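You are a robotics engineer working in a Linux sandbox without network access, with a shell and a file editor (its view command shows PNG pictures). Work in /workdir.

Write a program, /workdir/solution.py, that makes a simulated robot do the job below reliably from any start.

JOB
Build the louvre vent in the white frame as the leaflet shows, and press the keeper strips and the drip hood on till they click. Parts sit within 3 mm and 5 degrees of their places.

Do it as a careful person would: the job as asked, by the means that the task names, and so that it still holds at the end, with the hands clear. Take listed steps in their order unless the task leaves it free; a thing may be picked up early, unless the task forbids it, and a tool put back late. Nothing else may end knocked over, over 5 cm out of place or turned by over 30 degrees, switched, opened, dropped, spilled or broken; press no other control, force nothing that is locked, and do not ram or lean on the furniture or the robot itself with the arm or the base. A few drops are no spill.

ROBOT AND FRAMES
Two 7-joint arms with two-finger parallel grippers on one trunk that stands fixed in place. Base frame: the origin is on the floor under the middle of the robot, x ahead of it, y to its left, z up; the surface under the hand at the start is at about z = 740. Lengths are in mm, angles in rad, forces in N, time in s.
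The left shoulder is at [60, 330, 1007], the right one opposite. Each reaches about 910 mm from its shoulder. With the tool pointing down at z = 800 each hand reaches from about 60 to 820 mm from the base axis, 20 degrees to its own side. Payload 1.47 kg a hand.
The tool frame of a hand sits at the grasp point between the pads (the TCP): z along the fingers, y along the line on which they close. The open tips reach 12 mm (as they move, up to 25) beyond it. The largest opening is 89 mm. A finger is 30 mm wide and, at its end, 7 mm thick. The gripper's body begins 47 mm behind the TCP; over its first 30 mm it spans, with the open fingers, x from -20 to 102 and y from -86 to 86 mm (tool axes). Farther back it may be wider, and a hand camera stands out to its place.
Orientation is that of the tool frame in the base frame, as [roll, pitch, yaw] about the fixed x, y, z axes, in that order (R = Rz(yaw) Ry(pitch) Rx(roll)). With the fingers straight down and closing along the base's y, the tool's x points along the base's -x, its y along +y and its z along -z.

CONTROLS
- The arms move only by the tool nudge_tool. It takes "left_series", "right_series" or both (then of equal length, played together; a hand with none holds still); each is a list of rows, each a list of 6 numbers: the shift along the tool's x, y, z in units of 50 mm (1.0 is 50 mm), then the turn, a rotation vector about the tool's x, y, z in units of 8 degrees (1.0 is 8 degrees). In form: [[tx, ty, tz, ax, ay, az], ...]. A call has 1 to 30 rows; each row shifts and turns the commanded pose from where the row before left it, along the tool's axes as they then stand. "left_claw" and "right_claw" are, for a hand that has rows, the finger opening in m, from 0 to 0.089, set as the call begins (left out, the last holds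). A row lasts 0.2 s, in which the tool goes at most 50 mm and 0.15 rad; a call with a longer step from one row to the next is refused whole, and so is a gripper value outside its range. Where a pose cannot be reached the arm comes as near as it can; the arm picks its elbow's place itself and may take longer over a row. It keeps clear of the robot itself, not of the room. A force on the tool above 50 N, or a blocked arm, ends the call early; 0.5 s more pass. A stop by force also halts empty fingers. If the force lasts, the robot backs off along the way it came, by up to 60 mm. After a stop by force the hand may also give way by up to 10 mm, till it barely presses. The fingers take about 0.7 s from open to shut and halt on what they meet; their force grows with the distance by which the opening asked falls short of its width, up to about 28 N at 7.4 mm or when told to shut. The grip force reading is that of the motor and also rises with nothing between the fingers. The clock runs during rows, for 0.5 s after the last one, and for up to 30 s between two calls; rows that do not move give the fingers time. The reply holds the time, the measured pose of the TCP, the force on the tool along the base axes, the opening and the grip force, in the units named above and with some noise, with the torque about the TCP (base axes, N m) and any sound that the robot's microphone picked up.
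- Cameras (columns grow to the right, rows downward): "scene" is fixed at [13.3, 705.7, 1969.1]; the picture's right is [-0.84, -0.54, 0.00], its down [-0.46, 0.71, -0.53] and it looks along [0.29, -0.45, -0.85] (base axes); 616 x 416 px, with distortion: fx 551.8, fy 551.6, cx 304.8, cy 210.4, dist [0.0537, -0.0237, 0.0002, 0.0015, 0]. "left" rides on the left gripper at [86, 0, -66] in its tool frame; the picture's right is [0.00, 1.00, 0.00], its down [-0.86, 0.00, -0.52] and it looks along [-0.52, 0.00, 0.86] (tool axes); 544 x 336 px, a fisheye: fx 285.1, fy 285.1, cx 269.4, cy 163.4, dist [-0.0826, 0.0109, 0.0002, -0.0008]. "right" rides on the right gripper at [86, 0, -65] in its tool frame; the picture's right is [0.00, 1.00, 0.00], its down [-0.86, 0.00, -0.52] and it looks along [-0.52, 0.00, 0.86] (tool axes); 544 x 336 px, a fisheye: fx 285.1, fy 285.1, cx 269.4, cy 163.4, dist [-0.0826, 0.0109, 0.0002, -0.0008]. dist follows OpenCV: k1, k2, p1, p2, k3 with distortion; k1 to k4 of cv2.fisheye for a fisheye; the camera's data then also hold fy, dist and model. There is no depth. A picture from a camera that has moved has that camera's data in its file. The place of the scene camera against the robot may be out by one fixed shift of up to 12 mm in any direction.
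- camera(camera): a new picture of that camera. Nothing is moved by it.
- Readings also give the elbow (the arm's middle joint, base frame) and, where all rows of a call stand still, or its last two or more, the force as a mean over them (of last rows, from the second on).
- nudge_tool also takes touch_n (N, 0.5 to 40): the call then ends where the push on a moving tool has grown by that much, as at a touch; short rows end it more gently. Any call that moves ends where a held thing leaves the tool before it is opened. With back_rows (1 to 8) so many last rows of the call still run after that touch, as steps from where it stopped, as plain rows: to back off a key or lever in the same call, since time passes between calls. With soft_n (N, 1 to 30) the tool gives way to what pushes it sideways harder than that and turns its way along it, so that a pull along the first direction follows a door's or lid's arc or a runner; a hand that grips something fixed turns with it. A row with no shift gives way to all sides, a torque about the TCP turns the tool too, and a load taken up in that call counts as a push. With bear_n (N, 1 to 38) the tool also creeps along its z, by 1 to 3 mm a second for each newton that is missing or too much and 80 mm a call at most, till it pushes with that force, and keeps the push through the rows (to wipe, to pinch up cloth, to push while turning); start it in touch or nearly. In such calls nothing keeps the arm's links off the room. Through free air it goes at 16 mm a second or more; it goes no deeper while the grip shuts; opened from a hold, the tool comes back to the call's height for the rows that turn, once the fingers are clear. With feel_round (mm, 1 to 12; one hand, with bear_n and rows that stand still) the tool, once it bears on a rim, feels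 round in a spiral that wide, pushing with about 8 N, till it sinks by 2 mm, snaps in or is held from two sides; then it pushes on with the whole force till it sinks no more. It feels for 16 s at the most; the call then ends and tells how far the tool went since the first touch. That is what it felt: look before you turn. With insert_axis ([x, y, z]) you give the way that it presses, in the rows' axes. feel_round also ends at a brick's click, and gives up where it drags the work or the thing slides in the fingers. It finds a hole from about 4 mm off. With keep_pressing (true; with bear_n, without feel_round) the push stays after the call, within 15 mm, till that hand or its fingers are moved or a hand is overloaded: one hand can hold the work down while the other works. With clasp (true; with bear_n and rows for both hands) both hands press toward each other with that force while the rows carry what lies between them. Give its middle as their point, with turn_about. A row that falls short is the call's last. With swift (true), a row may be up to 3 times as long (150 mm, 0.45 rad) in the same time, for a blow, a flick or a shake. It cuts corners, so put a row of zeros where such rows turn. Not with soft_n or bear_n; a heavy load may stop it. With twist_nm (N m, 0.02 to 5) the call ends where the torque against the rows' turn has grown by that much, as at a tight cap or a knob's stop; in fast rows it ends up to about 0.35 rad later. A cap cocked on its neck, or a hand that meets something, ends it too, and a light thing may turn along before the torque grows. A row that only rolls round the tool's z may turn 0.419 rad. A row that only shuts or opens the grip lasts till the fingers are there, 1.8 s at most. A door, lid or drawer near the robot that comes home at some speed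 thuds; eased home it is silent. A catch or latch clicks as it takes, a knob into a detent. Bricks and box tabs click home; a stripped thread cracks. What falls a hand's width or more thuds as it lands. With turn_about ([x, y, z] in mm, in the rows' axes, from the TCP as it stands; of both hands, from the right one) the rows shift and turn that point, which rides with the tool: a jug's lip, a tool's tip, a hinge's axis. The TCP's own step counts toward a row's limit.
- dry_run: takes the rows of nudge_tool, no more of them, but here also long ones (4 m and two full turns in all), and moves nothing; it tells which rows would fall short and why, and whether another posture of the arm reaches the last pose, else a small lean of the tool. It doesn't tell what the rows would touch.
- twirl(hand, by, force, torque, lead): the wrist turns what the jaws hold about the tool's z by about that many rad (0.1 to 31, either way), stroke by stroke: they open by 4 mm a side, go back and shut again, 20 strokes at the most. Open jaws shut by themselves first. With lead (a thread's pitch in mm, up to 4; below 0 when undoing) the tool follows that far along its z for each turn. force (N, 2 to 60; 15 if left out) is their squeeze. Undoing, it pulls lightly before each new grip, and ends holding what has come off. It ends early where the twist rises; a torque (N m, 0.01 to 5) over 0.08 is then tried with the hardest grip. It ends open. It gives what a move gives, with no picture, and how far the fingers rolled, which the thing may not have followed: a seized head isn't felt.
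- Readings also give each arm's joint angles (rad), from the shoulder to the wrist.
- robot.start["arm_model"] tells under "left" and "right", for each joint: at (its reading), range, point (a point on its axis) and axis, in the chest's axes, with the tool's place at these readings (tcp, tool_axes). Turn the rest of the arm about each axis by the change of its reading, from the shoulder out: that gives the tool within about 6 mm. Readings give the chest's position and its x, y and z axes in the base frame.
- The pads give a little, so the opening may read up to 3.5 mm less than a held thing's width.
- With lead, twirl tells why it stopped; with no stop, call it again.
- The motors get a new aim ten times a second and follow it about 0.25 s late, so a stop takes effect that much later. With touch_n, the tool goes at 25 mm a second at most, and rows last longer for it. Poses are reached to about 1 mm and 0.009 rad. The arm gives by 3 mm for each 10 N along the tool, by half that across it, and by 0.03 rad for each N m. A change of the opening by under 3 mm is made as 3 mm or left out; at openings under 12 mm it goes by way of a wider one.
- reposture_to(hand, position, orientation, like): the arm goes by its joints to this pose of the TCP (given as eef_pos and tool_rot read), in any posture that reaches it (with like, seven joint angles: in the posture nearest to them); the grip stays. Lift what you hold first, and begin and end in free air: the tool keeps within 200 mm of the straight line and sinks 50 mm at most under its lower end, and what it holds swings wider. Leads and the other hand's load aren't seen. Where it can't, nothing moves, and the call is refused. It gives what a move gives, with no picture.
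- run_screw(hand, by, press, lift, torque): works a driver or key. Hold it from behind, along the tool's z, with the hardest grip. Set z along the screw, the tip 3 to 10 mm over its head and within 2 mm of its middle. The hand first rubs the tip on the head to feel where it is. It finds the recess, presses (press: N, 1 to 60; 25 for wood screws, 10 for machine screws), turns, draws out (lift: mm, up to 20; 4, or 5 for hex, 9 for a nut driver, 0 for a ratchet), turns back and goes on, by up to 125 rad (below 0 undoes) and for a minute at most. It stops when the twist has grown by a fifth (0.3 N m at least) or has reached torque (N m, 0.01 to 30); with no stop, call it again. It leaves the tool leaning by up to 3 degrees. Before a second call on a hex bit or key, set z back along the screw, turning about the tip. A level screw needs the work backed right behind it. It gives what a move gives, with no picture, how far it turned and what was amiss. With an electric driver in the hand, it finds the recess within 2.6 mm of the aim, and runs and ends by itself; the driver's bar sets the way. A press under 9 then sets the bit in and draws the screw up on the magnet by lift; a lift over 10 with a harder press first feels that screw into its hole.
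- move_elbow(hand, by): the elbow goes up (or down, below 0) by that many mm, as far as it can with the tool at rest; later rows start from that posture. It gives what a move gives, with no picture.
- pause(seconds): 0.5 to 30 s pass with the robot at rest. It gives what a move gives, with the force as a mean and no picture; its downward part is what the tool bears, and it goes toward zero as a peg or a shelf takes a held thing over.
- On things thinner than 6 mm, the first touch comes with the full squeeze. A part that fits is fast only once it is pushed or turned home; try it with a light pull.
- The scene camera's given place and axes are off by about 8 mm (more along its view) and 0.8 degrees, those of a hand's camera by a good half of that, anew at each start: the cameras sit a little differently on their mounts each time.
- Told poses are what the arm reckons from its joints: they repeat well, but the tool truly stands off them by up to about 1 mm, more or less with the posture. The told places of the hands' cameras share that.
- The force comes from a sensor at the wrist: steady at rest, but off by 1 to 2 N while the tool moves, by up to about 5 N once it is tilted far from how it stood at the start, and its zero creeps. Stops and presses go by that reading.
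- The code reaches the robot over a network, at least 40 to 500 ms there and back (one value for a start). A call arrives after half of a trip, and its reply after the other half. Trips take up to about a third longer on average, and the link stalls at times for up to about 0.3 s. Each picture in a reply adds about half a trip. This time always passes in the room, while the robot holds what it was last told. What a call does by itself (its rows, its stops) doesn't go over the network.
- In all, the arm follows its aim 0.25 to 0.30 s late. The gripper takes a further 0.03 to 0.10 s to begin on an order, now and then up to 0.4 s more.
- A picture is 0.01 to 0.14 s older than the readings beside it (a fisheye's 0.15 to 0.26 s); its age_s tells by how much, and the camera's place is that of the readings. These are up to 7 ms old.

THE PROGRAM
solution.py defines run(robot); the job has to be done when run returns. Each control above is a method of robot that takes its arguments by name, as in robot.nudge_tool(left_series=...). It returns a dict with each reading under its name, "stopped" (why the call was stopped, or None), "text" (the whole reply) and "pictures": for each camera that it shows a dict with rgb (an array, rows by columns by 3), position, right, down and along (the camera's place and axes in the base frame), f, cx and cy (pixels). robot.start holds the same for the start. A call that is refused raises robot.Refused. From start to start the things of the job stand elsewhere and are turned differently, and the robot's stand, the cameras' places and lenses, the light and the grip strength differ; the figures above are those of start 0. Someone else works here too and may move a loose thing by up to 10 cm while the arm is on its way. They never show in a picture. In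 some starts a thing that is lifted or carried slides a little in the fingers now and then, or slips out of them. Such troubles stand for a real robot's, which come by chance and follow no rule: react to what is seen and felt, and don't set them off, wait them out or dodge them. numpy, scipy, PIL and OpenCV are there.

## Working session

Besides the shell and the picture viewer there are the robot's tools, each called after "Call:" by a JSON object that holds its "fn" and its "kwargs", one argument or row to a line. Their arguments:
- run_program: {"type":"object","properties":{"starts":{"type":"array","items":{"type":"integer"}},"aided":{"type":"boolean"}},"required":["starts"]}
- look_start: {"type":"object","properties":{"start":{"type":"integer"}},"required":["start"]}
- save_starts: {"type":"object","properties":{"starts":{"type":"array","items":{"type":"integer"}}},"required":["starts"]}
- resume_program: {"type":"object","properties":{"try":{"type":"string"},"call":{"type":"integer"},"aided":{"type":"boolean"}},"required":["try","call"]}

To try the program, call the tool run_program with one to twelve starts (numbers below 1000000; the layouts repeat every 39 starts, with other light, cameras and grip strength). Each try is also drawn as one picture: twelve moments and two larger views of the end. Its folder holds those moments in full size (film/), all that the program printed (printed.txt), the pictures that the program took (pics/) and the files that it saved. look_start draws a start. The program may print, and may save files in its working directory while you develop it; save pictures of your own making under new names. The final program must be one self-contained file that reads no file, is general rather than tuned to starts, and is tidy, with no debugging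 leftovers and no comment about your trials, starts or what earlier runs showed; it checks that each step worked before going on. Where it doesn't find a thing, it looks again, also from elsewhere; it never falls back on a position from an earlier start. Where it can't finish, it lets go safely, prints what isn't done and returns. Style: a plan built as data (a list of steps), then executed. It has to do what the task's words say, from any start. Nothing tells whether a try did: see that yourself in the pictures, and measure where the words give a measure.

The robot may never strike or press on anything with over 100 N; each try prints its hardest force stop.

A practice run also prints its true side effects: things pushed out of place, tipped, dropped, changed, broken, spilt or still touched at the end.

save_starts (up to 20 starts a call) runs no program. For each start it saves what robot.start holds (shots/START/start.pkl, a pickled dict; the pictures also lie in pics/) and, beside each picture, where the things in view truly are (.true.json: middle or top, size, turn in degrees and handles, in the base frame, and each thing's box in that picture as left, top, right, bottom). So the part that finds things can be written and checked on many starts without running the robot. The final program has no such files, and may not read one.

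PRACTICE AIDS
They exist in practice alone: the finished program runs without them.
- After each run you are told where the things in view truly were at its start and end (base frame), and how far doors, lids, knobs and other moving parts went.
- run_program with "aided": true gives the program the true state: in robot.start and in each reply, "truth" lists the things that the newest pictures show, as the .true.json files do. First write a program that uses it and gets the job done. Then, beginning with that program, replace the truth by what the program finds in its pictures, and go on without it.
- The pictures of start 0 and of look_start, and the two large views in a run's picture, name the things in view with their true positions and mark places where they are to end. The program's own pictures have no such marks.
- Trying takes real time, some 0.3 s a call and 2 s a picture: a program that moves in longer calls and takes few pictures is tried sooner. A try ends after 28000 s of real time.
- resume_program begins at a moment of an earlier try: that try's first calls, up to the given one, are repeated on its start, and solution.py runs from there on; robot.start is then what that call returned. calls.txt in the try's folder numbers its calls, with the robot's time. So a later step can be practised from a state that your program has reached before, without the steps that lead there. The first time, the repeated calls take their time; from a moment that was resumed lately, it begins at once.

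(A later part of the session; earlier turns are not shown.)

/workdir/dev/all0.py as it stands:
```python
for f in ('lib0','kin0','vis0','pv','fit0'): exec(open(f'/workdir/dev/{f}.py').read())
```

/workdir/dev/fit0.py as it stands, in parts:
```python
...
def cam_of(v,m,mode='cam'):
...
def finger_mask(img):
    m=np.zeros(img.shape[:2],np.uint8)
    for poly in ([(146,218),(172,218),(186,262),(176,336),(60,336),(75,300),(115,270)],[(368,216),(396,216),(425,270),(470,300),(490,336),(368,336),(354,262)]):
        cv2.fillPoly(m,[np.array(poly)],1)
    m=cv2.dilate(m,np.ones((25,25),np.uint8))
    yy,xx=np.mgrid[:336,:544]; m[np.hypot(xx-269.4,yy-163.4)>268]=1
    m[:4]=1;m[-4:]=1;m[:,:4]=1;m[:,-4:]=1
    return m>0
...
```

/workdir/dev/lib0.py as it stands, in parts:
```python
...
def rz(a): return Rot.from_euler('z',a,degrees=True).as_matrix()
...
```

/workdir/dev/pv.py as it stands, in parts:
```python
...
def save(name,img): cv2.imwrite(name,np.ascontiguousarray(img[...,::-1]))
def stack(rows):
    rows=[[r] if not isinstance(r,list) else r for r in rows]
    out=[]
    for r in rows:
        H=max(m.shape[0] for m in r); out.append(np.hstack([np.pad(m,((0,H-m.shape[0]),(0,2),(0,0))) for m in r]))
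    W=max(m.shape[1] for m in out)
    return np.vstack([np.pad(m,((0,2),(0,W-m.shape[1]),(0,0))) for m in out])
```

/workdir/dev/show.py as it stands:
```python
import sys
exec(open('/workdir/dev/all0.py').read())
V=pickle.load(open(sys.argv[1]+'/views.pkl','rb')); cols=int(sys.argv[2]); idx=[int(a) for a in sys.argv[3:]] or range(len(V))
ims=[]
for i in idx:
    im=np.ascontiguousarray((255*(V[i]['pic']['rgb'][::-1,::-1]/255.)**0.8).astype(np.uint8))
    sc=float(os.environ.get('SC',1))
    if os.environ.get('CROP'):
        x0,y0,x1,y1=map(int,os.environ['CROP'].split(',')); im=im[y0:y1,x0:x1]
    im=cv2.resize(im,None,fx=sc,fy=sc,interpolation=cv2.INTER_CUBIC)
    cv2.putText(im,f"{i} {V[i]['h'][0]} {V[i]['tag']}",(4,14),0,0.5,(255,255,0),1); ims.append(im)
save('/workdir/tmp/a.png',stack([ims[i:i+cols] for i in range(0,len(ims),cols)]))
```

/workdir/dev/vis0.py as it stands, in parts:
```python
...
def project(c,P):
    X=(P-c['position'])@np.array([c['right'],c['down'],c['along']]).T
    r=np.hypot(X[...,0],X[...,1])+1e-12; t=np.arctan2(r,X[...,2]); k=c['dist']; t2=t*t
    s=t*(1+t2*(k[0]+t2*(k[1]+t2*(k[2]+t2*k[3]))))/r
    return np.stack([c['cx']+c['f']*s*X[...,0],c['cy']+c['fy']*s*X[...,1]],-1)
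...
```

```bash
cd /workdir; cat dev/e7.py dev/e8.py dev/e9.py dev/e10.py; python3 -c "
import pickle
print(pickle.load(open('tmp/f4.pkl','rb')))
for t in pickle.load(open('runs/021_start0/things.pkl','rb')): print(t)
"
```

```text
FR=shift(565.5,135,740)
def screen(L,R):
    G=shift(z=6.5+tip(3))@TDOWN@turn('z',90)
    P=shift(520,-265,740)@turn('z',67-90); Q=FR@shift(z=13)
    cands=[(f,g) for f in (0,180) for g in (0,180)]
    def c(fg):
        qs=[best('right',T[:3,3],T[:3,:3]) for T in (P@turn('z',fg[0])@G,Q@turn('z',fg[1])@G)]
        return 1e9 if any(q is None for q in qs) else sum(cost('right',q) for q in qs)
    f,g=min(cands,key=c); print(f,g,c((f,g)))
    A=P@turn('z',f)@G; B=Q@turn('z',g)@G
    R.over(A); R.claw(25); R.go(shift(z=12)@A,tag='pre'); R.snap('screen pre'); R.go(A,touch_n=4,step=4,tag='down'); R.claw(0); R.rest(tag='held')
    R.go(shift(z=20)@A,step=10); R.rest(tag='up'); R.snap('screen held')
    L.watch((565,135,790),-90,30,260)
    R.over(B); R.go(shift(z=52)@B,tag='above'); L.snap('screen above'); R.snap('screen above')
    R.go(shift(z=-3)@B,touch_n=3,step=3,tag='in'); R.rest(tag='rest'); L.snap('screen in')
    R.claw(20); R.rise(); R.jump(shift(400,-300,1000)@TDOWN)
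def comb(L,R,y,side):
    G=shift(z=46.9-16+tip(12))@TDOWN
    A=shift(531,y,744)@G; B=FR@shift(0,side*88,13)@G
    L.over(A); L.claw(30); L.go(shift(z=22)@A,tag='pre'); L.go(A,touch_n=4,step=4,tag='down'); L.claw(0); L.rest(tag='held')
    L.go(shift(z=25)@A,step=10); L.rest(tag='up'); L.snap('comb held')
    L.over(B,920); L.go(shift(z=50)@B,tag='above'); R.watch((565,135+side*88,810),90,20,220);R.snap('comb above'); L.snap('comb above')
    L.go(shift(z=-3)@B,touch_n=3,step=3,tag='in'); L.rest(tag='rest'); R.snap('comb in')
    L.claw(24); L.rise(); R.snap('comb free'); R.rise(); R.jump(shift(400,-300,1000)@TDOWN)
def run(robot):
    b=Bot(robot); L=Arm(b,'left'); R=Arm(b,'right')
    screen(L,R)
    comb(L,R,-26,1); comb(L,R,-78,-1)
FR=shift(565.5,135,740)
def slat(L,R,x,k,look=False,dx=0,dy=0):
    G=shift(z=38-14+tip(3))@TDOWN
    A=shift(x,405,745)@turn('z',90)@G
    M=FR@shift(-91.7+27*k+dx,dy,59.9)@turn('y',-35)@turn('z',90)
    L.over(A,880); L.go(shift(z=20)@A,claw=14,still=2); L.go(A,touch_n=4,step=5,tag='down'); L.claw(0,tag=None)
    L.go(shift(z=25)@A,step=10); L.rest(tag='up')
    if look: L.snap('slat held')
    L.over(M@shift(z=8)@G,880); L.go(M@shift(z=8)@G,tag='above')
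    if look: R.snap('slat above'); L.snap('slat above')
    L.go(M@shift(z=-50 if k else -30)@G,touch_n=3,step=3,tag='in'); L.rest(tag='rest'); print('  depth',(inv(M)@L.pose@inv(G))[:3,3])
    if look: R.snap('slat in')
    L.claw(10); L.go(L.aim@shift(z=-50))
    if look: R.snap('slat free')
def run(robot):
    b=Bot(robot); L=Arm(b,'left'); R=Arm(b,'right')
    L.over(shift(611,405,900)@TDOWN); R.watch((590,135,800),90,25,260)
    for i,k in enumerate(range(6,-1,-1)):
        slat(L,R,611-30*i,k,k in (6,0))
    L.over(shift(565,135,930)@TDOWN); L.snap('all')
FR=shift(565.5,135,740)
def press(A,T,z0,n=14):
    for i in range(n):
        rep=A.go(shift(z=-z0-i*1.5)@T,still=2)
        print('   cmd %.1f'%(-z0-i*1.5),'z %.2f'%(A.pose[2,3]-T[2,3]),A.rd('ft_force'),A.rd('torque'),rep['stopped'] or '')
        if A.rd('ft_force')[2]>30: break
def keeper(L,R,x,y,yaw,side):
    G=shift(z=4+tip(19))@TDOWN
    A=shift(x,y,740)@turn('z',yaw+90)@G
    M=FR@shift(0.3,88.5*side,59.9)@G
    L.over(A,880); L.go(shift(z=20)@A,claw=34,still=2); L.go(A,touch_n=4,step=5,tag='down'); L.claw(0,tag=None)
    L.go(shift(z=25)@A,step=10); L.rest(tag='up')
    L.over(M,880); L.go(shift(z=8)@M,tag='above')
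    L.go(shift(z=-12)@M,touch_n=3,step=2,tag='in'); L.rest(tag='rest'); print('  depth',(L.pose-M)[:3,3])
    press(L,M,(M-L.aim)[2,3])
    L.claw(30); L.rise()
def run(robot):
    b=Bot(robot); L=Arm(b,'left'); R=Arm(b,'right')
    keeper(L,R,660,409,6,1)
    L.over(shift(400,400,950)@TDOWN)
    def c(t,o):
        G=shift(o,0,1.5+15*abs(math.sin(math.radians(t))))@turn('y',t)@shift(z=tip(25))@TDOWN
        return G,[best('right',T[:3,3],T[:3,:3]) for T in (P@G,Q@G)]
    P=shift(746,-222,740)@turn('z',14); Q=FR@shift(108.5+7.6,0,59)@turn('z',-90)
    for t in (0,10,20,30,40):
        for o in (0,20,40): print(t,o,[q is not None for q in c(t,o)[1]],end='; ')
    # relay
    G=shift(0,0,1.5+tip(25))@TDOWN
    A=P@G; R.over(A); R.go(shift(z=20)@A,claw=42,still=2); R.snap('hood pre'); R.go(A,touch_n=4,step=5,tag='down'); R.claw(0)
    R.go(shift(z=25)@A,step=10); R.rest(tag='up'); R.snap('hood held')
    P=shift(560,-130,740)@turn('z',-90)
    A=P@G; R.over(A); R.go(shift(z=10)@A); R.go(shift(z=-3)@A,touch_n=3,step=3,tag='set'); R.claw(42); R.over(shift(400,-330,950)@TDOWN)
    L.over(A); L.go(shift(z=20)@A,claw=42,still=2); L.snap('hood pre'); L.go(A,touch_n=4,step=5,tag='down'); L.claw(0)
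    L.go(shift(z=25)@A,step=10); L.rest(tag='up'); L.snap('hood held')
    M=Q@G; L.over(M); L.go(shift(z=8)@M,tag='above'); R.watch((674,135,800),60,25,220); R.snap('above'); L.snap('above')
    L.go(shift(z=-15)@M,touch_n=3,step=2,tag='in'); L.rest(tag='rest'); print('  depth',(L.pose-M)[:3,3]); R.snap('touch')
    press(L,M,(M-L.aim)[2,3],20); R.snap('pressed')
    L.claw(40); L.rise(); R.snap('free')
def truth(b,h,name):
    rep=b.r.camera(camera=h); t=rep['truth']
    t=t['things'] if isinstance(t,dict) else t
    return [x for x in t if x['name']==name]
def run(robot):
    b=Bot(robot); L=Arm(b,'left'); R=Arm(b,'right')
    R.over(shift(690,-260,900)@TDOWN)
    for pre,roll,pitch,ask in [(7,0,0,22),(7,0,0,22),(12,0,0,22),(12,0,0,22),(18,0,0,22),(18,0,0,22),(1,0,45,22),(1,0,45,22),(1,0,58,22),(1,0,58,22),(1,5,0,19),(1,5,0,19),(1,10,0,17),(1,10,0,17),(1,18,0,14),(1,18,0,14),(1,25,0,12),(1,25,0,12)]:
        t=truth(b,'right','drip hood')[0]
        if t['centre'][2]!=747: print('flipped',t); break
        P=shift(*t['centre'][:2],740)@turn('z',t['yaw']); fl=0 if P[0,0]>0 else 180
        a=math.radians(roll); op=31 if roll==0 else 30
        G=shift(0,-12.5-3+op/2*math.cos(a),(op/2+6)*math.sin(a))@turn('x',roll)@turn('z',fl)@shift(0,0,15*math.sin(math.radians(pitch)))@turn('y',-pitch)@shift(0,0,tip(op))@TDOWN
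        A=P@G
        if roll>12: A=A@shift(y=0)
        R.over(A,860)
        R.go(shift(z=18)@A,claw=op,still=2); R.go(shift(z=-4)@A,touch_n=2.5,step=3); z=R.pose[2,3]
        if roll:
            R.go(shift(z=z-R.aim[2,3]-((op-ask-3)/2*math.sin(a)))@P@shift(y=-(op-ask-3)/2*math.cos(a)*0)@inv(P)@R.aim,claw=ask+6,still=2)
        R.go(shift(z=-pre)@R.aim,still=2); F=R.rd('ft_force'); z1=R.pose[2,3]; R.claw(ask,tag=None); g=R.rd('finger_gap'),R.rd('grip_force'); z2=R.pose[2,3]
        R.go(shift(z=5+z2-R.aim[2,3])@R.aim,step=5); R.rest(); out=[(float(R.rd('finger_gap')),float(R.rd('grip_force')))]
        if R.rd('grip_force')>5:
            for i in range(2): R.rest(10); out.append((float(R.rd('finger_gap')),float(R.rd('grip_force'))))
            R.snap((pre,roll,pitch))
        print(pre,roll,pitch,'touch %.1f %.1f %.1f'%(z-A[2,3],z1-z,z2-z),F,g[0],g[1],'->',out)
        R.go(shift(z=-10)@R.aim,touch_n=2.5,step=3); R.claw(31,tag=None)
        R.go(shift(z=30)@A); R.rest()
({'bx': np.float64(134.89953032065614), 'by': np.float64(122.75320158857463), 'bz': np.float64(9.495446069656222), 'fz': np.float64(12.897225343064468), 'fx': np.float64(126.99847102242089), 'fy': np.float64(114.83607475870882), 'wx': np.float64(95.21793435912093), 'wy': np.float64(69.13178364135071), 'ix': np.float64(107.18986951645293), 'ox': np.float64(110.08429689170251), 'iy': np.float64(95.15506478659304), 'oy': np.float64(98.02839436034661), 'h1': np.float64(59.07017598300973), 'h3': np.float64(58.926956419572), 'h2': np.float64(38.87423657127294), 'rx': np.float64(130.82890287483212), 'ry': np.float64(59.61414089962181), 'rz': np.float64(34.76202215869271)}, array([5.66143581e+02, 1.34733591e+02, 7.40000000e+02, 1.70089237e-02]), {'left': array([-0.31868711,  1.62275222, -6.54758315, -1.81923441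,  0.40128397,
       -0.41090754,  0.        ,  0.        ,  0.        ]), 'right': array([ 3.71000442, -4.79465723,  3.71901259, -0.09213065, -0.93319264,
       -2.75151092,  0.        ,  0.        ,  0.        ])})
{'name': 'insect screen', 'centre': [409.0, -259.0, 748.0], 'size': [156.0, 212.0, 17.0], 'yaw': 4.0, 'tilt': 0, 'foot_top_z': [740.0, 757.0]}
{'name': 'black slat comb', 'centre': [431.0, -26.0, 767.0], 'size': [12.0, 213.0, 47.0], 'yaw': -90.0, 'tilt': 0, 'foot_top_z': [744.0, 791.0]}
{'name': 'black slat comb', 'centre': [431.0, -78.0, 767.0], 'size': [12.0, 213.0, 47.0], 'yaw': -90.0, 'tilt': 0, 'foot_top_z': [744.0, 791.0]}
{'name': 'louvre slat', 'centre': [331.0, 405.0, 764.0], 'size': [188.0, 3.0, 38.0], 'yaw': -90.0, 'tilt': 0, 'foot_top_z': [745.0, 783.0]}
{'name': 'louvre slat', 'centre': [361.0, 405.0, 764.0], 'size': [188.0, 3.0, 38.0], 'yaw': -90.0, 'tilt': 0, 'foot_top_z': [745.0, 783.0]}
{'name': 'louvre slat', 'centre': [391.0, 405.0, 764.0], 'size': [188.0, 3.0, 38.0], 'yaw': -90.0, 'tilt': 0, 'foot_top_z': [745.0, 783.0]}
{'name': 'louvre slat', 'centre': [421.0, 405.0, 764.0], 'size': [188.0, 3.0, 38.0], 'yaw': -90.0, 'tilt': 0, 'foot_top_z': [745.0, 783.0]}
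{'name': 'louvre slat', 'centre': [451.0, 405.0, 764.0], 'size': [188.0, 3.0, 38.0], 'yaw': -90.0, 'tilt': 0, 'foot_top_z': [745.0, 783.0]}
{'name': 'louvre slat', 'centre': [481.0, 405.0, 764.0], 'size': [188.0, 3.0, 38.0], 'yaw': -90.0, 'tilt': 0, 'foot_top_z': [745.0, 783.0]}
{'name': 'louvre slat', 'centre': [511.0, 405.0, 764.0], 'size': [188.0, 3.0, 38.0], 'yaw': -90.0, 'tilt': 0, 'foot_top_z': [745.0, 783.0]}
{'name': 'white keeper strip', 'centre': [583.0, 412.0, 746.0], 'size': [19.0, 212.0, 12.0], 'yaw': 2.0, 'tilt': 0, 'foot_top_z': [740.0, 752.0]}
{'name': 'white keeper strip', 'centre': [633.0, 219.0, 746.0], 'size': [19.0, 212.0, 12.0], 'yaw': 0.0, 'tilt': 0, 'foot_top_z': [740.0, 752.0]}
{'name': 'drip hood', 'centre': [711.0, -124.0, 747.0], 'size': [148.0, 25.0, 15.0], 'yaw': -152.0, 'tilt': 0, 'foot_top_z': [740.0, 755.0]}
{'name': 'label', 'centre': [479.0, 665.0, 815.0], 'size': [76.0, 90.0, 0.0], 'yaw': -90.0, 'tilt': 0, 'foot_top_z': [814.0, 816.0]}
{'name': 'label feeder', 'centre': [517.0, 665.0, 777.0], 'size': [120.0, 118.0, 75.0], 'yaw': -90.0, 'tilt': 0, 'foot_top_z': [740.0, 815.0]}
{'name': 'leaflet', 'centre': [782.0, 250.0, 873.0], 'size': [420.0, 193.0, 265.0], 'yaw': -83.0, 'tilt': 0, 'foot_top_z': [740.0, 1005.0]}
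{'name': 'tongued end channel', 'centre': [600.0, -546.0, 783.0], 'size': [77.0, 116.0, 86.0], 'yaw': 86.0, 'tilt': 0, 'foot_top_z': [740.0, 826.0]}
{'name': 'mullion cap', 'centre': [761.0, -535.0, 747.0], 'size': [54.0, 116.0, 15.0], 'yaw': -92.0, 'tilt': 0, 'foot_top_z': [740.0, 755.0]}
```

```bash
cd /workdir; python3 dev/show.py runs/021_start7 3
```

```text
(no output)
```

View /workdir/tmp/a.png

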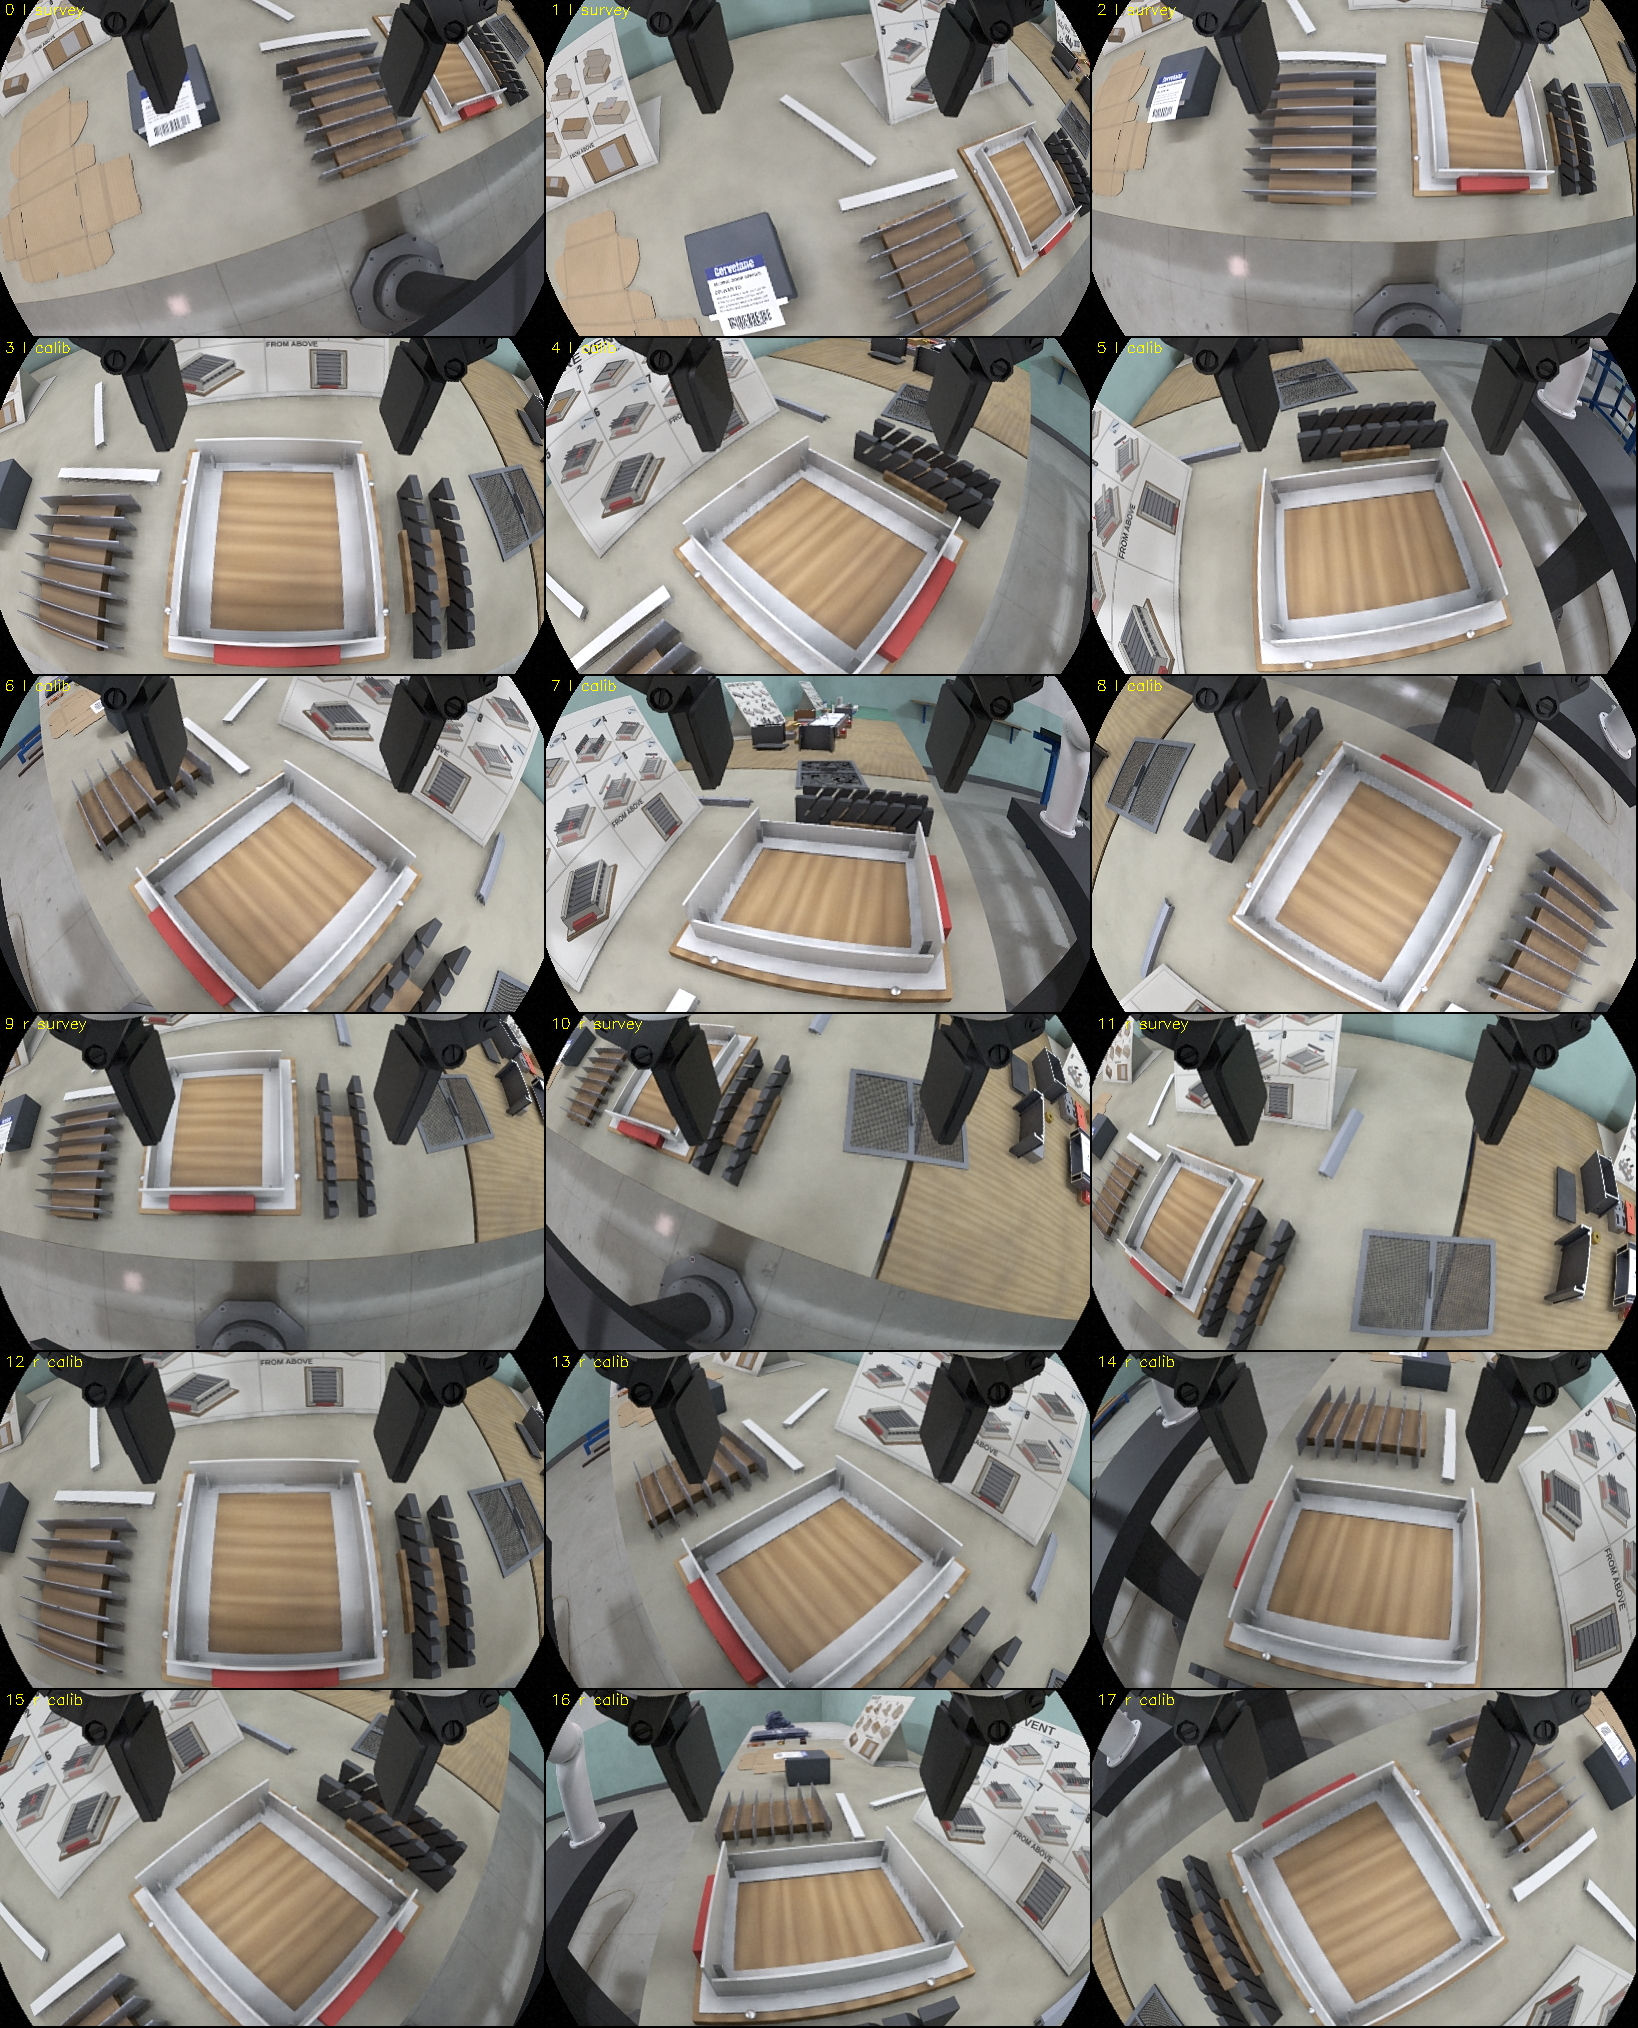

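```bash
cd /workdir; cat > tmp/c1.py <<'E'
exec(open('/workdir/dev/all0.py').read())
import glob
lay=pickle.load(open('tmp/lay.pkl','rb'))
def samp(c,P):
    uv=project(c,np.array(P,float)); ij=np.round(uv).astype(int); m=finger_mask(c['rgb'])
    ok=(ij[:,0]>=0)&(ij[:,0]<544)&(ij[:,1]>=0)&(ij[:,1]<336)&(((P-c['position'])@np.array(c['along']))>0); ij=ij[ok]; ij=ij[~m[ij[:,1],ij[:,0]]]
    return c['rgb'][ij[:,1],ij[:,0]].astype(float)
for s in (0,4,7,9,15,18,22,26,29,30,32,38):
    V=pickle.load(open(f'runs/021_start{s}/views.pkl','rb'))
    g=np.stack(np.meshgrid(np.arange(400,750,10.),np.arange(-300,600,10.),[740.]),-1).reshape(-1,3)
    out=[]
    for v in V:
        c=cam_of(v,np.zeros(6),'eef'); p=samp(c,g)
        # mode
        l=np.log(p+4); f=np.stack([l.mean(1)/0.08,(l[:,0]-l[:,2])/0.03],1); d=(((f[:,None]-f[None])**2).sum(-1)<1).sum(1); k=d.argmax()
        out.append(np.median(p[((f-f[k])**2).sum(1)<1],0).astype(int))
    print(s,' '.join('%s%d,%d,%d'%(v['h'][0],*o) for v,o in list(zip(V,out))[::2]))
print(V[0]['pic'].keys(), V[0]['pic']['f'],V[0]['pic']['dist'],V[-1]['pic']['f'],V[-1]['pic']['dist'])
# nearest approach of parts to the feeder, and between parts
def rect(t):
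    R=rz(t['yaw'])[:2,:2]; a,b=np.array(t['size'][:2])/2
    return np.array(t['centre'][:2])+np.array([[x,y] for x in np.linspace(-a,a,15) for y in np.linspace(-b,b,15)])@R.T
res=[]
for s,T in lay.items():
    for t in T:
        if t['name'] in('white keeper strip','drip hood','black slat comb','insect screen'):
            for u in T:
                if u['name'] not in('white keeper strip','drip hood','black slat comb','insect screen','louvre slat','label'):
                    res.append((round(np.linalg.norm(rect(u)-t['centre'][:2],axis=1).min()),s,t['name'],u['name'],u['size'][2]))
for r in sorted(res)[:25]: print(r)
E
python3 tmp/c1.py
```

```text
0 l168,155,136 l179,166,146 l179,165,144 l165,152,133 l191,177,155 r165,151,128 r184,169,143 r189,171,146 r194,176,149
4 l179,165,144 l182,167,146 l177,163,142 l185,170,148 l185,170,148 r200,174,146 r211,184,155 r188,163,137 r218,190,160
7 l152,149,140 l160,157,147 l155,153,142 l164,160,150 l173,170,159 r140,139,129 r135,134,124 r147,145,135 r143,141,132
9 l175,164,142 l163,153,132 l183,172,148 l188,176,151 l172,161,138 r179,164,142 r169,155,134 r175,160,139 r173,158,137
15 l152,143,127 l165,154,138 l169,159,141 l167,156,139 l164,154,137 r137,144,138 r150,157,150 r140,145,139 r149,155,148
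18 l159,153,136 l159,153,137 l153,148,131 l165,159,141 l169,163,145 r146,138,122 r167,157,139 r157,147,130 r165,155,137
22 l150,136,116 l159,143,123 l158,142,122 l165,148,127 l163,148,126 r147,136,115 r171,158,133 r160,147,125 r183,169,144
26 l179,173,159 l173,168,154 l165,160,147 l177,172,158 l161,156,145 r162,153,137 r161,152,135 r163,154,138 r169,160,143
29 l172,163,147 l187,176,160 l187,177,159 l177,166,150 l177,167,151 r184,181,169 r172,168,157 r178,174,162 r199,196,182
30 l172,157,138 l179,163,144 l170,155,136 l171,155,137 l176,161,142 r169,162,144 r181,173,154 r182,174,155 r178,171,152
32 l179,169,149 l193,181,161 l194,182,161 l183,171,152 l192,181,161 r172,158,135 r179,164,141
38 l192,174,150 l168,153,131 l128,119,106 l190,173,148 l185,168,144 r148,138,127 r174,164,155 r162,154,144
dict_keys(['position', 'right', 'down', 'along', 'f', 'cx', 'cy', 'fy', 'dist', 'model', 'age_s', 'rgb']) 285.1 [-0.08  0.01  0.   -0.  ] 285.1 [-0.08  0.01  0.   -0.  ]Traceback (most recent call last):
  File "/workdir/tmp/c1.py", line 29, in <module>
    res.append((round(np.linalg.norm(rect(u)-t['centre'][:2],axis=1).min()),s,t['name'],u['name'],u['size'][2]))
                                     ~~~~^^^
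  File "/workdir/tmp/c1.py", line 21, in rect
    R=rz(t['yaw'])[:2,:2]; a,b=np.array(t['size'][:2])/2
         ~^^^^^^^
KeyError: 'yaw'
```

```bash
cd /workdir; cat > tmp/c2.py <<'E'
exec(open('/workdir/dev/all0.py').read())
lay=pickle.load(open('tmp/lay.pkl','rb'))
def rect(t):
    R=rz(t.get('yaw',0))[:2,:2]; a,b=np.array(t['size'][:2])/2
    return np.array(t['centre'][:2])+np.array([[x,y] for x in np.linspace(-a,a,15) for y in np.linspace(-b,b,15)])@R.T
res=[]
P=('white keeper strip','drip hood','black slat comb','insect screen')
for s,T in lay.items():
    for t in T:
        if t['name'] in P:
            for u in T:
                if u['name'] not in P+('louvre slat','label') and 'size' in u and len(u['size'])==3:
                    res.append((round(np.linalg.norm(rect(u)-t['centre'][:2],axis=1).min()),s,t['name'],u['name'],u['size'][2]))
for r in sorted(res)[:30]: print(r)
import matplotlib
E
python3 tmp/c2.py; cat > tmp/c3.py <<'E'
exec(open('/workdir/dev/all0.py').read())
lay=pickle.load(open('tmp/lay.pkl','rb'))
ims=[]
col={'white keeper strip':(255,255,255),'drip hood':(80,160,255),'black slat comb':(0,0,0),'insect screen':(60,90,60),'louvre slat':(40,40,200),'leaflet':(255,255,0)}
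for s in range(39):
    im=np.full((170,280,3),150,np.uint8); T=lay[s]
    f=lambda p:np.round(np.stack([(780-p[:,1])/5,(1080-p[:,0])/5],1)*8).astype(np.int32)
    S=[t['centre'] for t in T if t['name']=='louvre slat']; F=np.array([np.median([s[0] for s in S])+44.5,np.median([s[1] for s in S])-270])
    cv2.polylines(im,[f(F+np.array([[-135,-123],[135,-123],[135,123],[-135,123]]))],True,(255,0,0),1,cv2.LINE_AA,3)
    for t in T:
        if 'size' not in t or len(t['size'])<3: continue
        R=rz(t.get('yaw',0))[:2,:2]; a,b=np.array(t['size'][:2])/2
        p=np.array(t['centre'][:2])+np.array([[-a,-b],[a,-b],[a,b],[-a,b]])@R.T
        if t['name'] in col and t['name']!='leaflet': cv2.fillPoly(im,[f(p)],col[t['name']],cv2.LINE_AA,3)
        else: cv2.polylines(im,[f(p)],True,col.get(t['name'],(255,0,255)),1,cv2.LINE_AA,3)
    cv2.putText(im,str(s),(3,14),0,0.5,(0,0,0),1); ims.append(im)
save('tmp/a.png',stack([ims[i:i+6] for i in range(0,39,6)]))
E
python3 tmp/c3.py
```

```text
(51, 11, 'white keeper strip', 'leaflet', 265.0)
(57, 0, 'white keeper strip', 'leaflet', 265.0)
(72, 5, 'drip hood', 'leaflet', 265.0)
(76, 14, 'drip hood', 'leaflet', 265.0)
(79, 11, 'black slat comb', 'leaflet', 265.0)
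(81, 0, 'white keeper strip', 'leaflet', 265.0)
(93, 14, 'white keeper strip', 'leaflet', 265.0)
(100, 4, 'drip hood', 'leaflet', 265.0)
(101, 21, 'white keeper strip', 'leaflet', 265.0)
(114, 6, 'drip hood', 'leaflet', 265.0)
(116, 11, 'white keeper strip', 'label feeder', 75.0)
(136, 14, 'white keeper strip', 'leaflet', 265.0)
(154, 0, 'drip hood', 'leaflet', 265.0)
(157, 11, 'white keeper strip', 'leaflet', 265.0)
(163, 23, 'white keeper strip', 'label feeder', 75.0)
(164, 4, 'white keeper strip', 'leaflet', 265.0)
(164, 8, 'white keeper strip', 'label feeder', 75.0)
(167, 6, 'white keeper strip', 'leaflet', 265.0)
(168, 21, 'drip hood', 'leaflet', 265.0)
(172, 11, 'drip hood', 'leaflet', 265.0)
(176, 14, 'white keeper strip', 'label feeder', 75.0)
(189, 37, 'white keeper strip', 'label feeder', 75.0)
(190, 4, 'white keeper strip', 'label feeder', 75.0)
(191, 5, 'white keeper strip', 'leaflet', 265.0)
(191, 6, 'black slat comb', 'leaflet', 265.0)
(193, 0, 'white keeper strip', 'label feeder', 75.0)
(194, 14, 'white keeper strip', 'label feeder', 75.0)
(196, 5, 'insect screen', 'leaflet', 265.0)
(198, 13, 'white keeper strip', 'label feeder', 75.0)
(199, 8, 'white keeper strip', 'label feeder', 75.0)Traceback (most recent call last):
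  File "/workdir/tmp/c2.py", line 15, in <module>
    import matplotlib
ModuleNotFoundError: No module named 'matplotlib'
```

View /workdir/tmp/a.png

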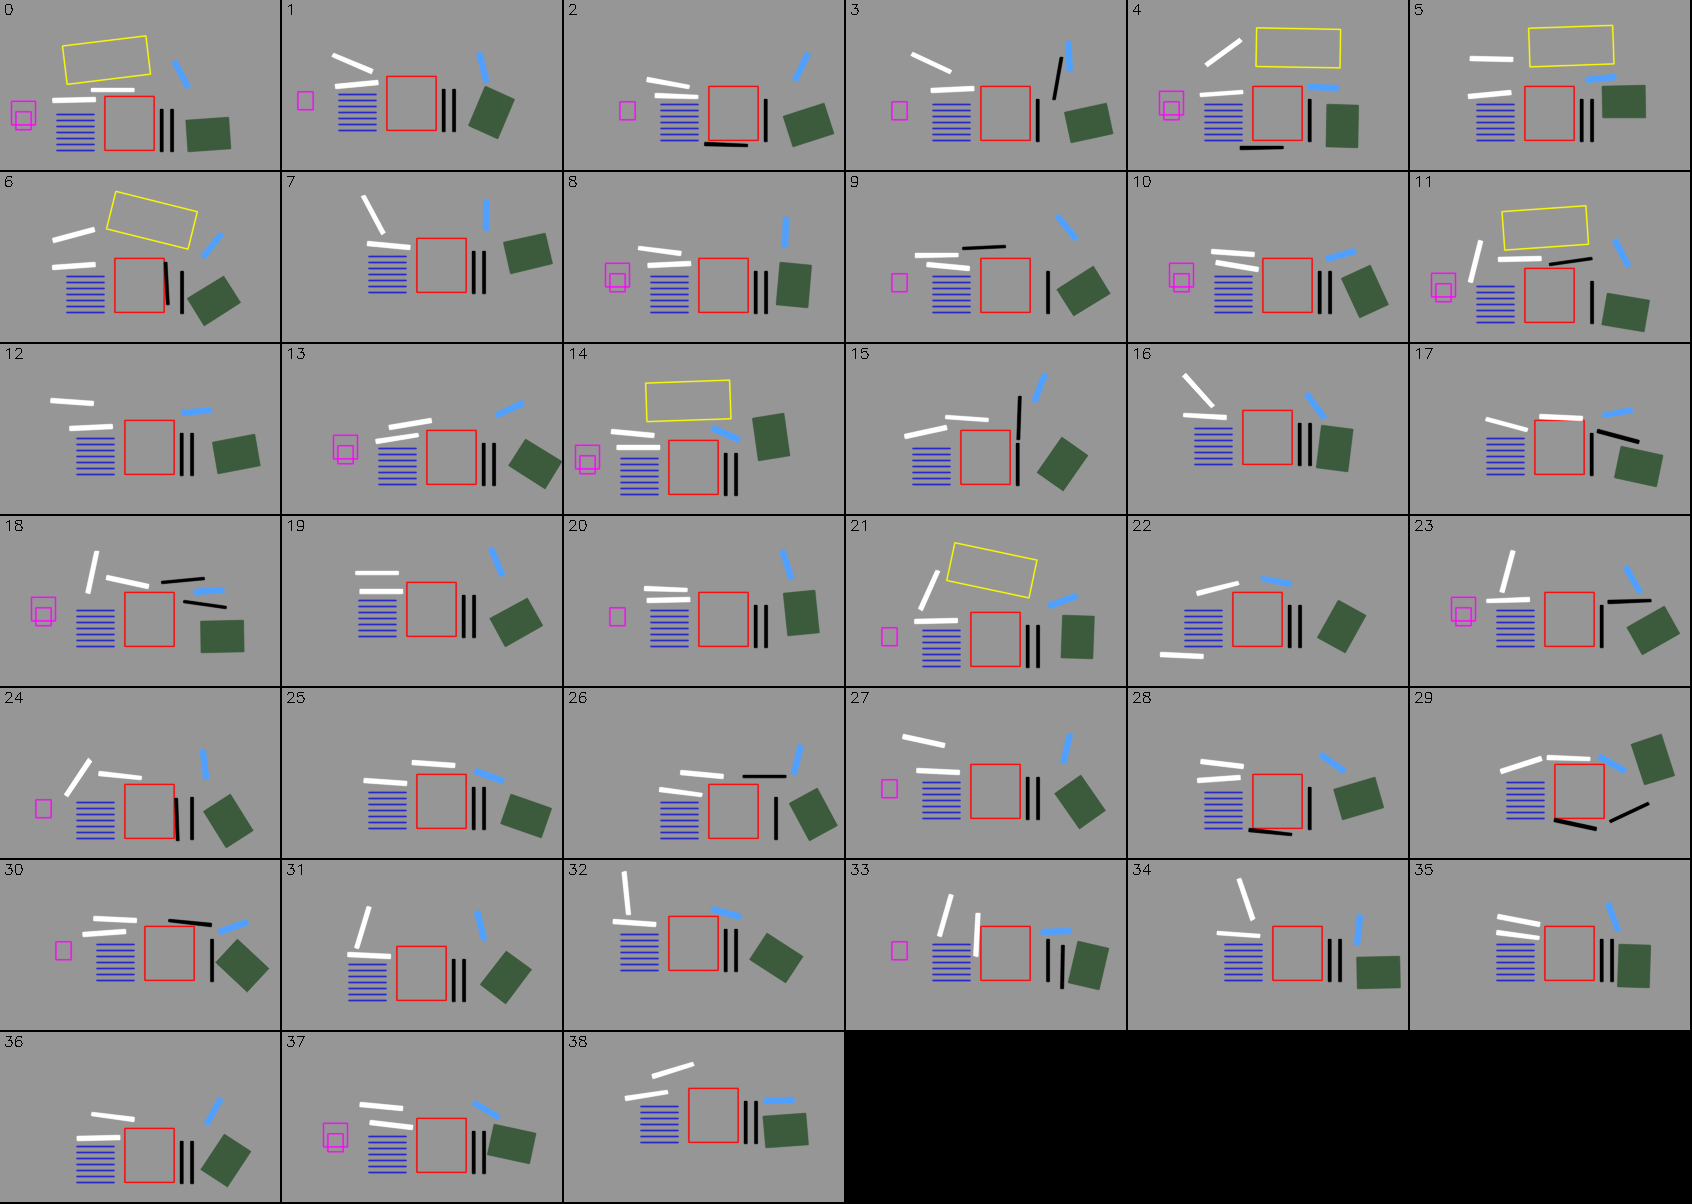

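```bash
cd /workdir; python3 - <<'E'
import pickle,numpy as np,collections
lay=pickle.load(open('tmp/lay.pkl','rb'))
P=('white keeper strip','drip hood','black slat comb','insect screen','louvre slat')
C=collections.Counter()
for s in range(39):
    T=lay[s]
    S=[t['centre'] for t in T if t['name']=='louvre slat']; F=np.array([np.median([s[0] for s in S])+44.5,np.median([s[1] for s in S])-270])
    for t in T:
        if t['name'] in P:
            C[t['name'],t['centre'][2],t['tilt']]+=1
            if s in(6,17,24,28,29,30,33,15) and t['name']!='louvre slat':
                d=np.array(t['centre'][:2])-F
                if abs(d).max()<175: print(s,F,t['name'],d,t['centre'][2],t['yaw'],t['tilt'])
print(C)
E
ls shots | head -50 | tr '\n' ' '
```

```text
6 [515.5  85. ] black slat comb [  10.5 -136. ] 763.0 93.0 0
15 [515.5  85. ] black slat comb [ -34.5 -161. ] 767.0 -90.0 0
17 [565.5  35. ] black slat comb [ -34.5 -161. ] 767.0 -90.0 0
17 [565.5  35. ] white keeper strip [150.5  -8. ] 746.0 177.0 0
24 [465.5  35. ] black slat comb [ -39.5 -137. ] 763.0 -88.0 0
28 [515.5  35. ] black slat comb [ -34.5 -161. ] 767.0 -90.0 0
28 [515.5  35. ] black slat comb [-153.5   36. ] 763.0 174.0 0
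29 [565.5 -65. ] black slat comb [-165.5   21. ] 763.0 168.0 0
29 [565.5 -65. ] white keeper strip [166.5  55. ] 746.0 178.0 0
29 [565.5 -65. ] drip hood [ 138.5 -162. ] 747.0 60.0 0
30 [615.5 -65. ] black slat comb [ 153.5 -103. ] 763.0 -6.0 0
33 [615.5 -15. ] white keeper strip [ 93.5 143. ] 746.0 87.0 0
Counter({('louvre slat', 764.0, 0): 273, ('white keeper strip', 746.0, 0): 78, ('black slat comb', 767.0, 0): 60, ('insect screen', 748.0, 0): 39, ('drip hood', 747.0, 0): 39, ('black slat comb', 763.0, 0): 18})
0 1 10 11 12 13 14 15 16 17 18 19 2 20 21 22 23 24 25 26 27 28 29 3 30 31 32 33 34 35 36 37 38 39 4 5 6 7 8 9 
```

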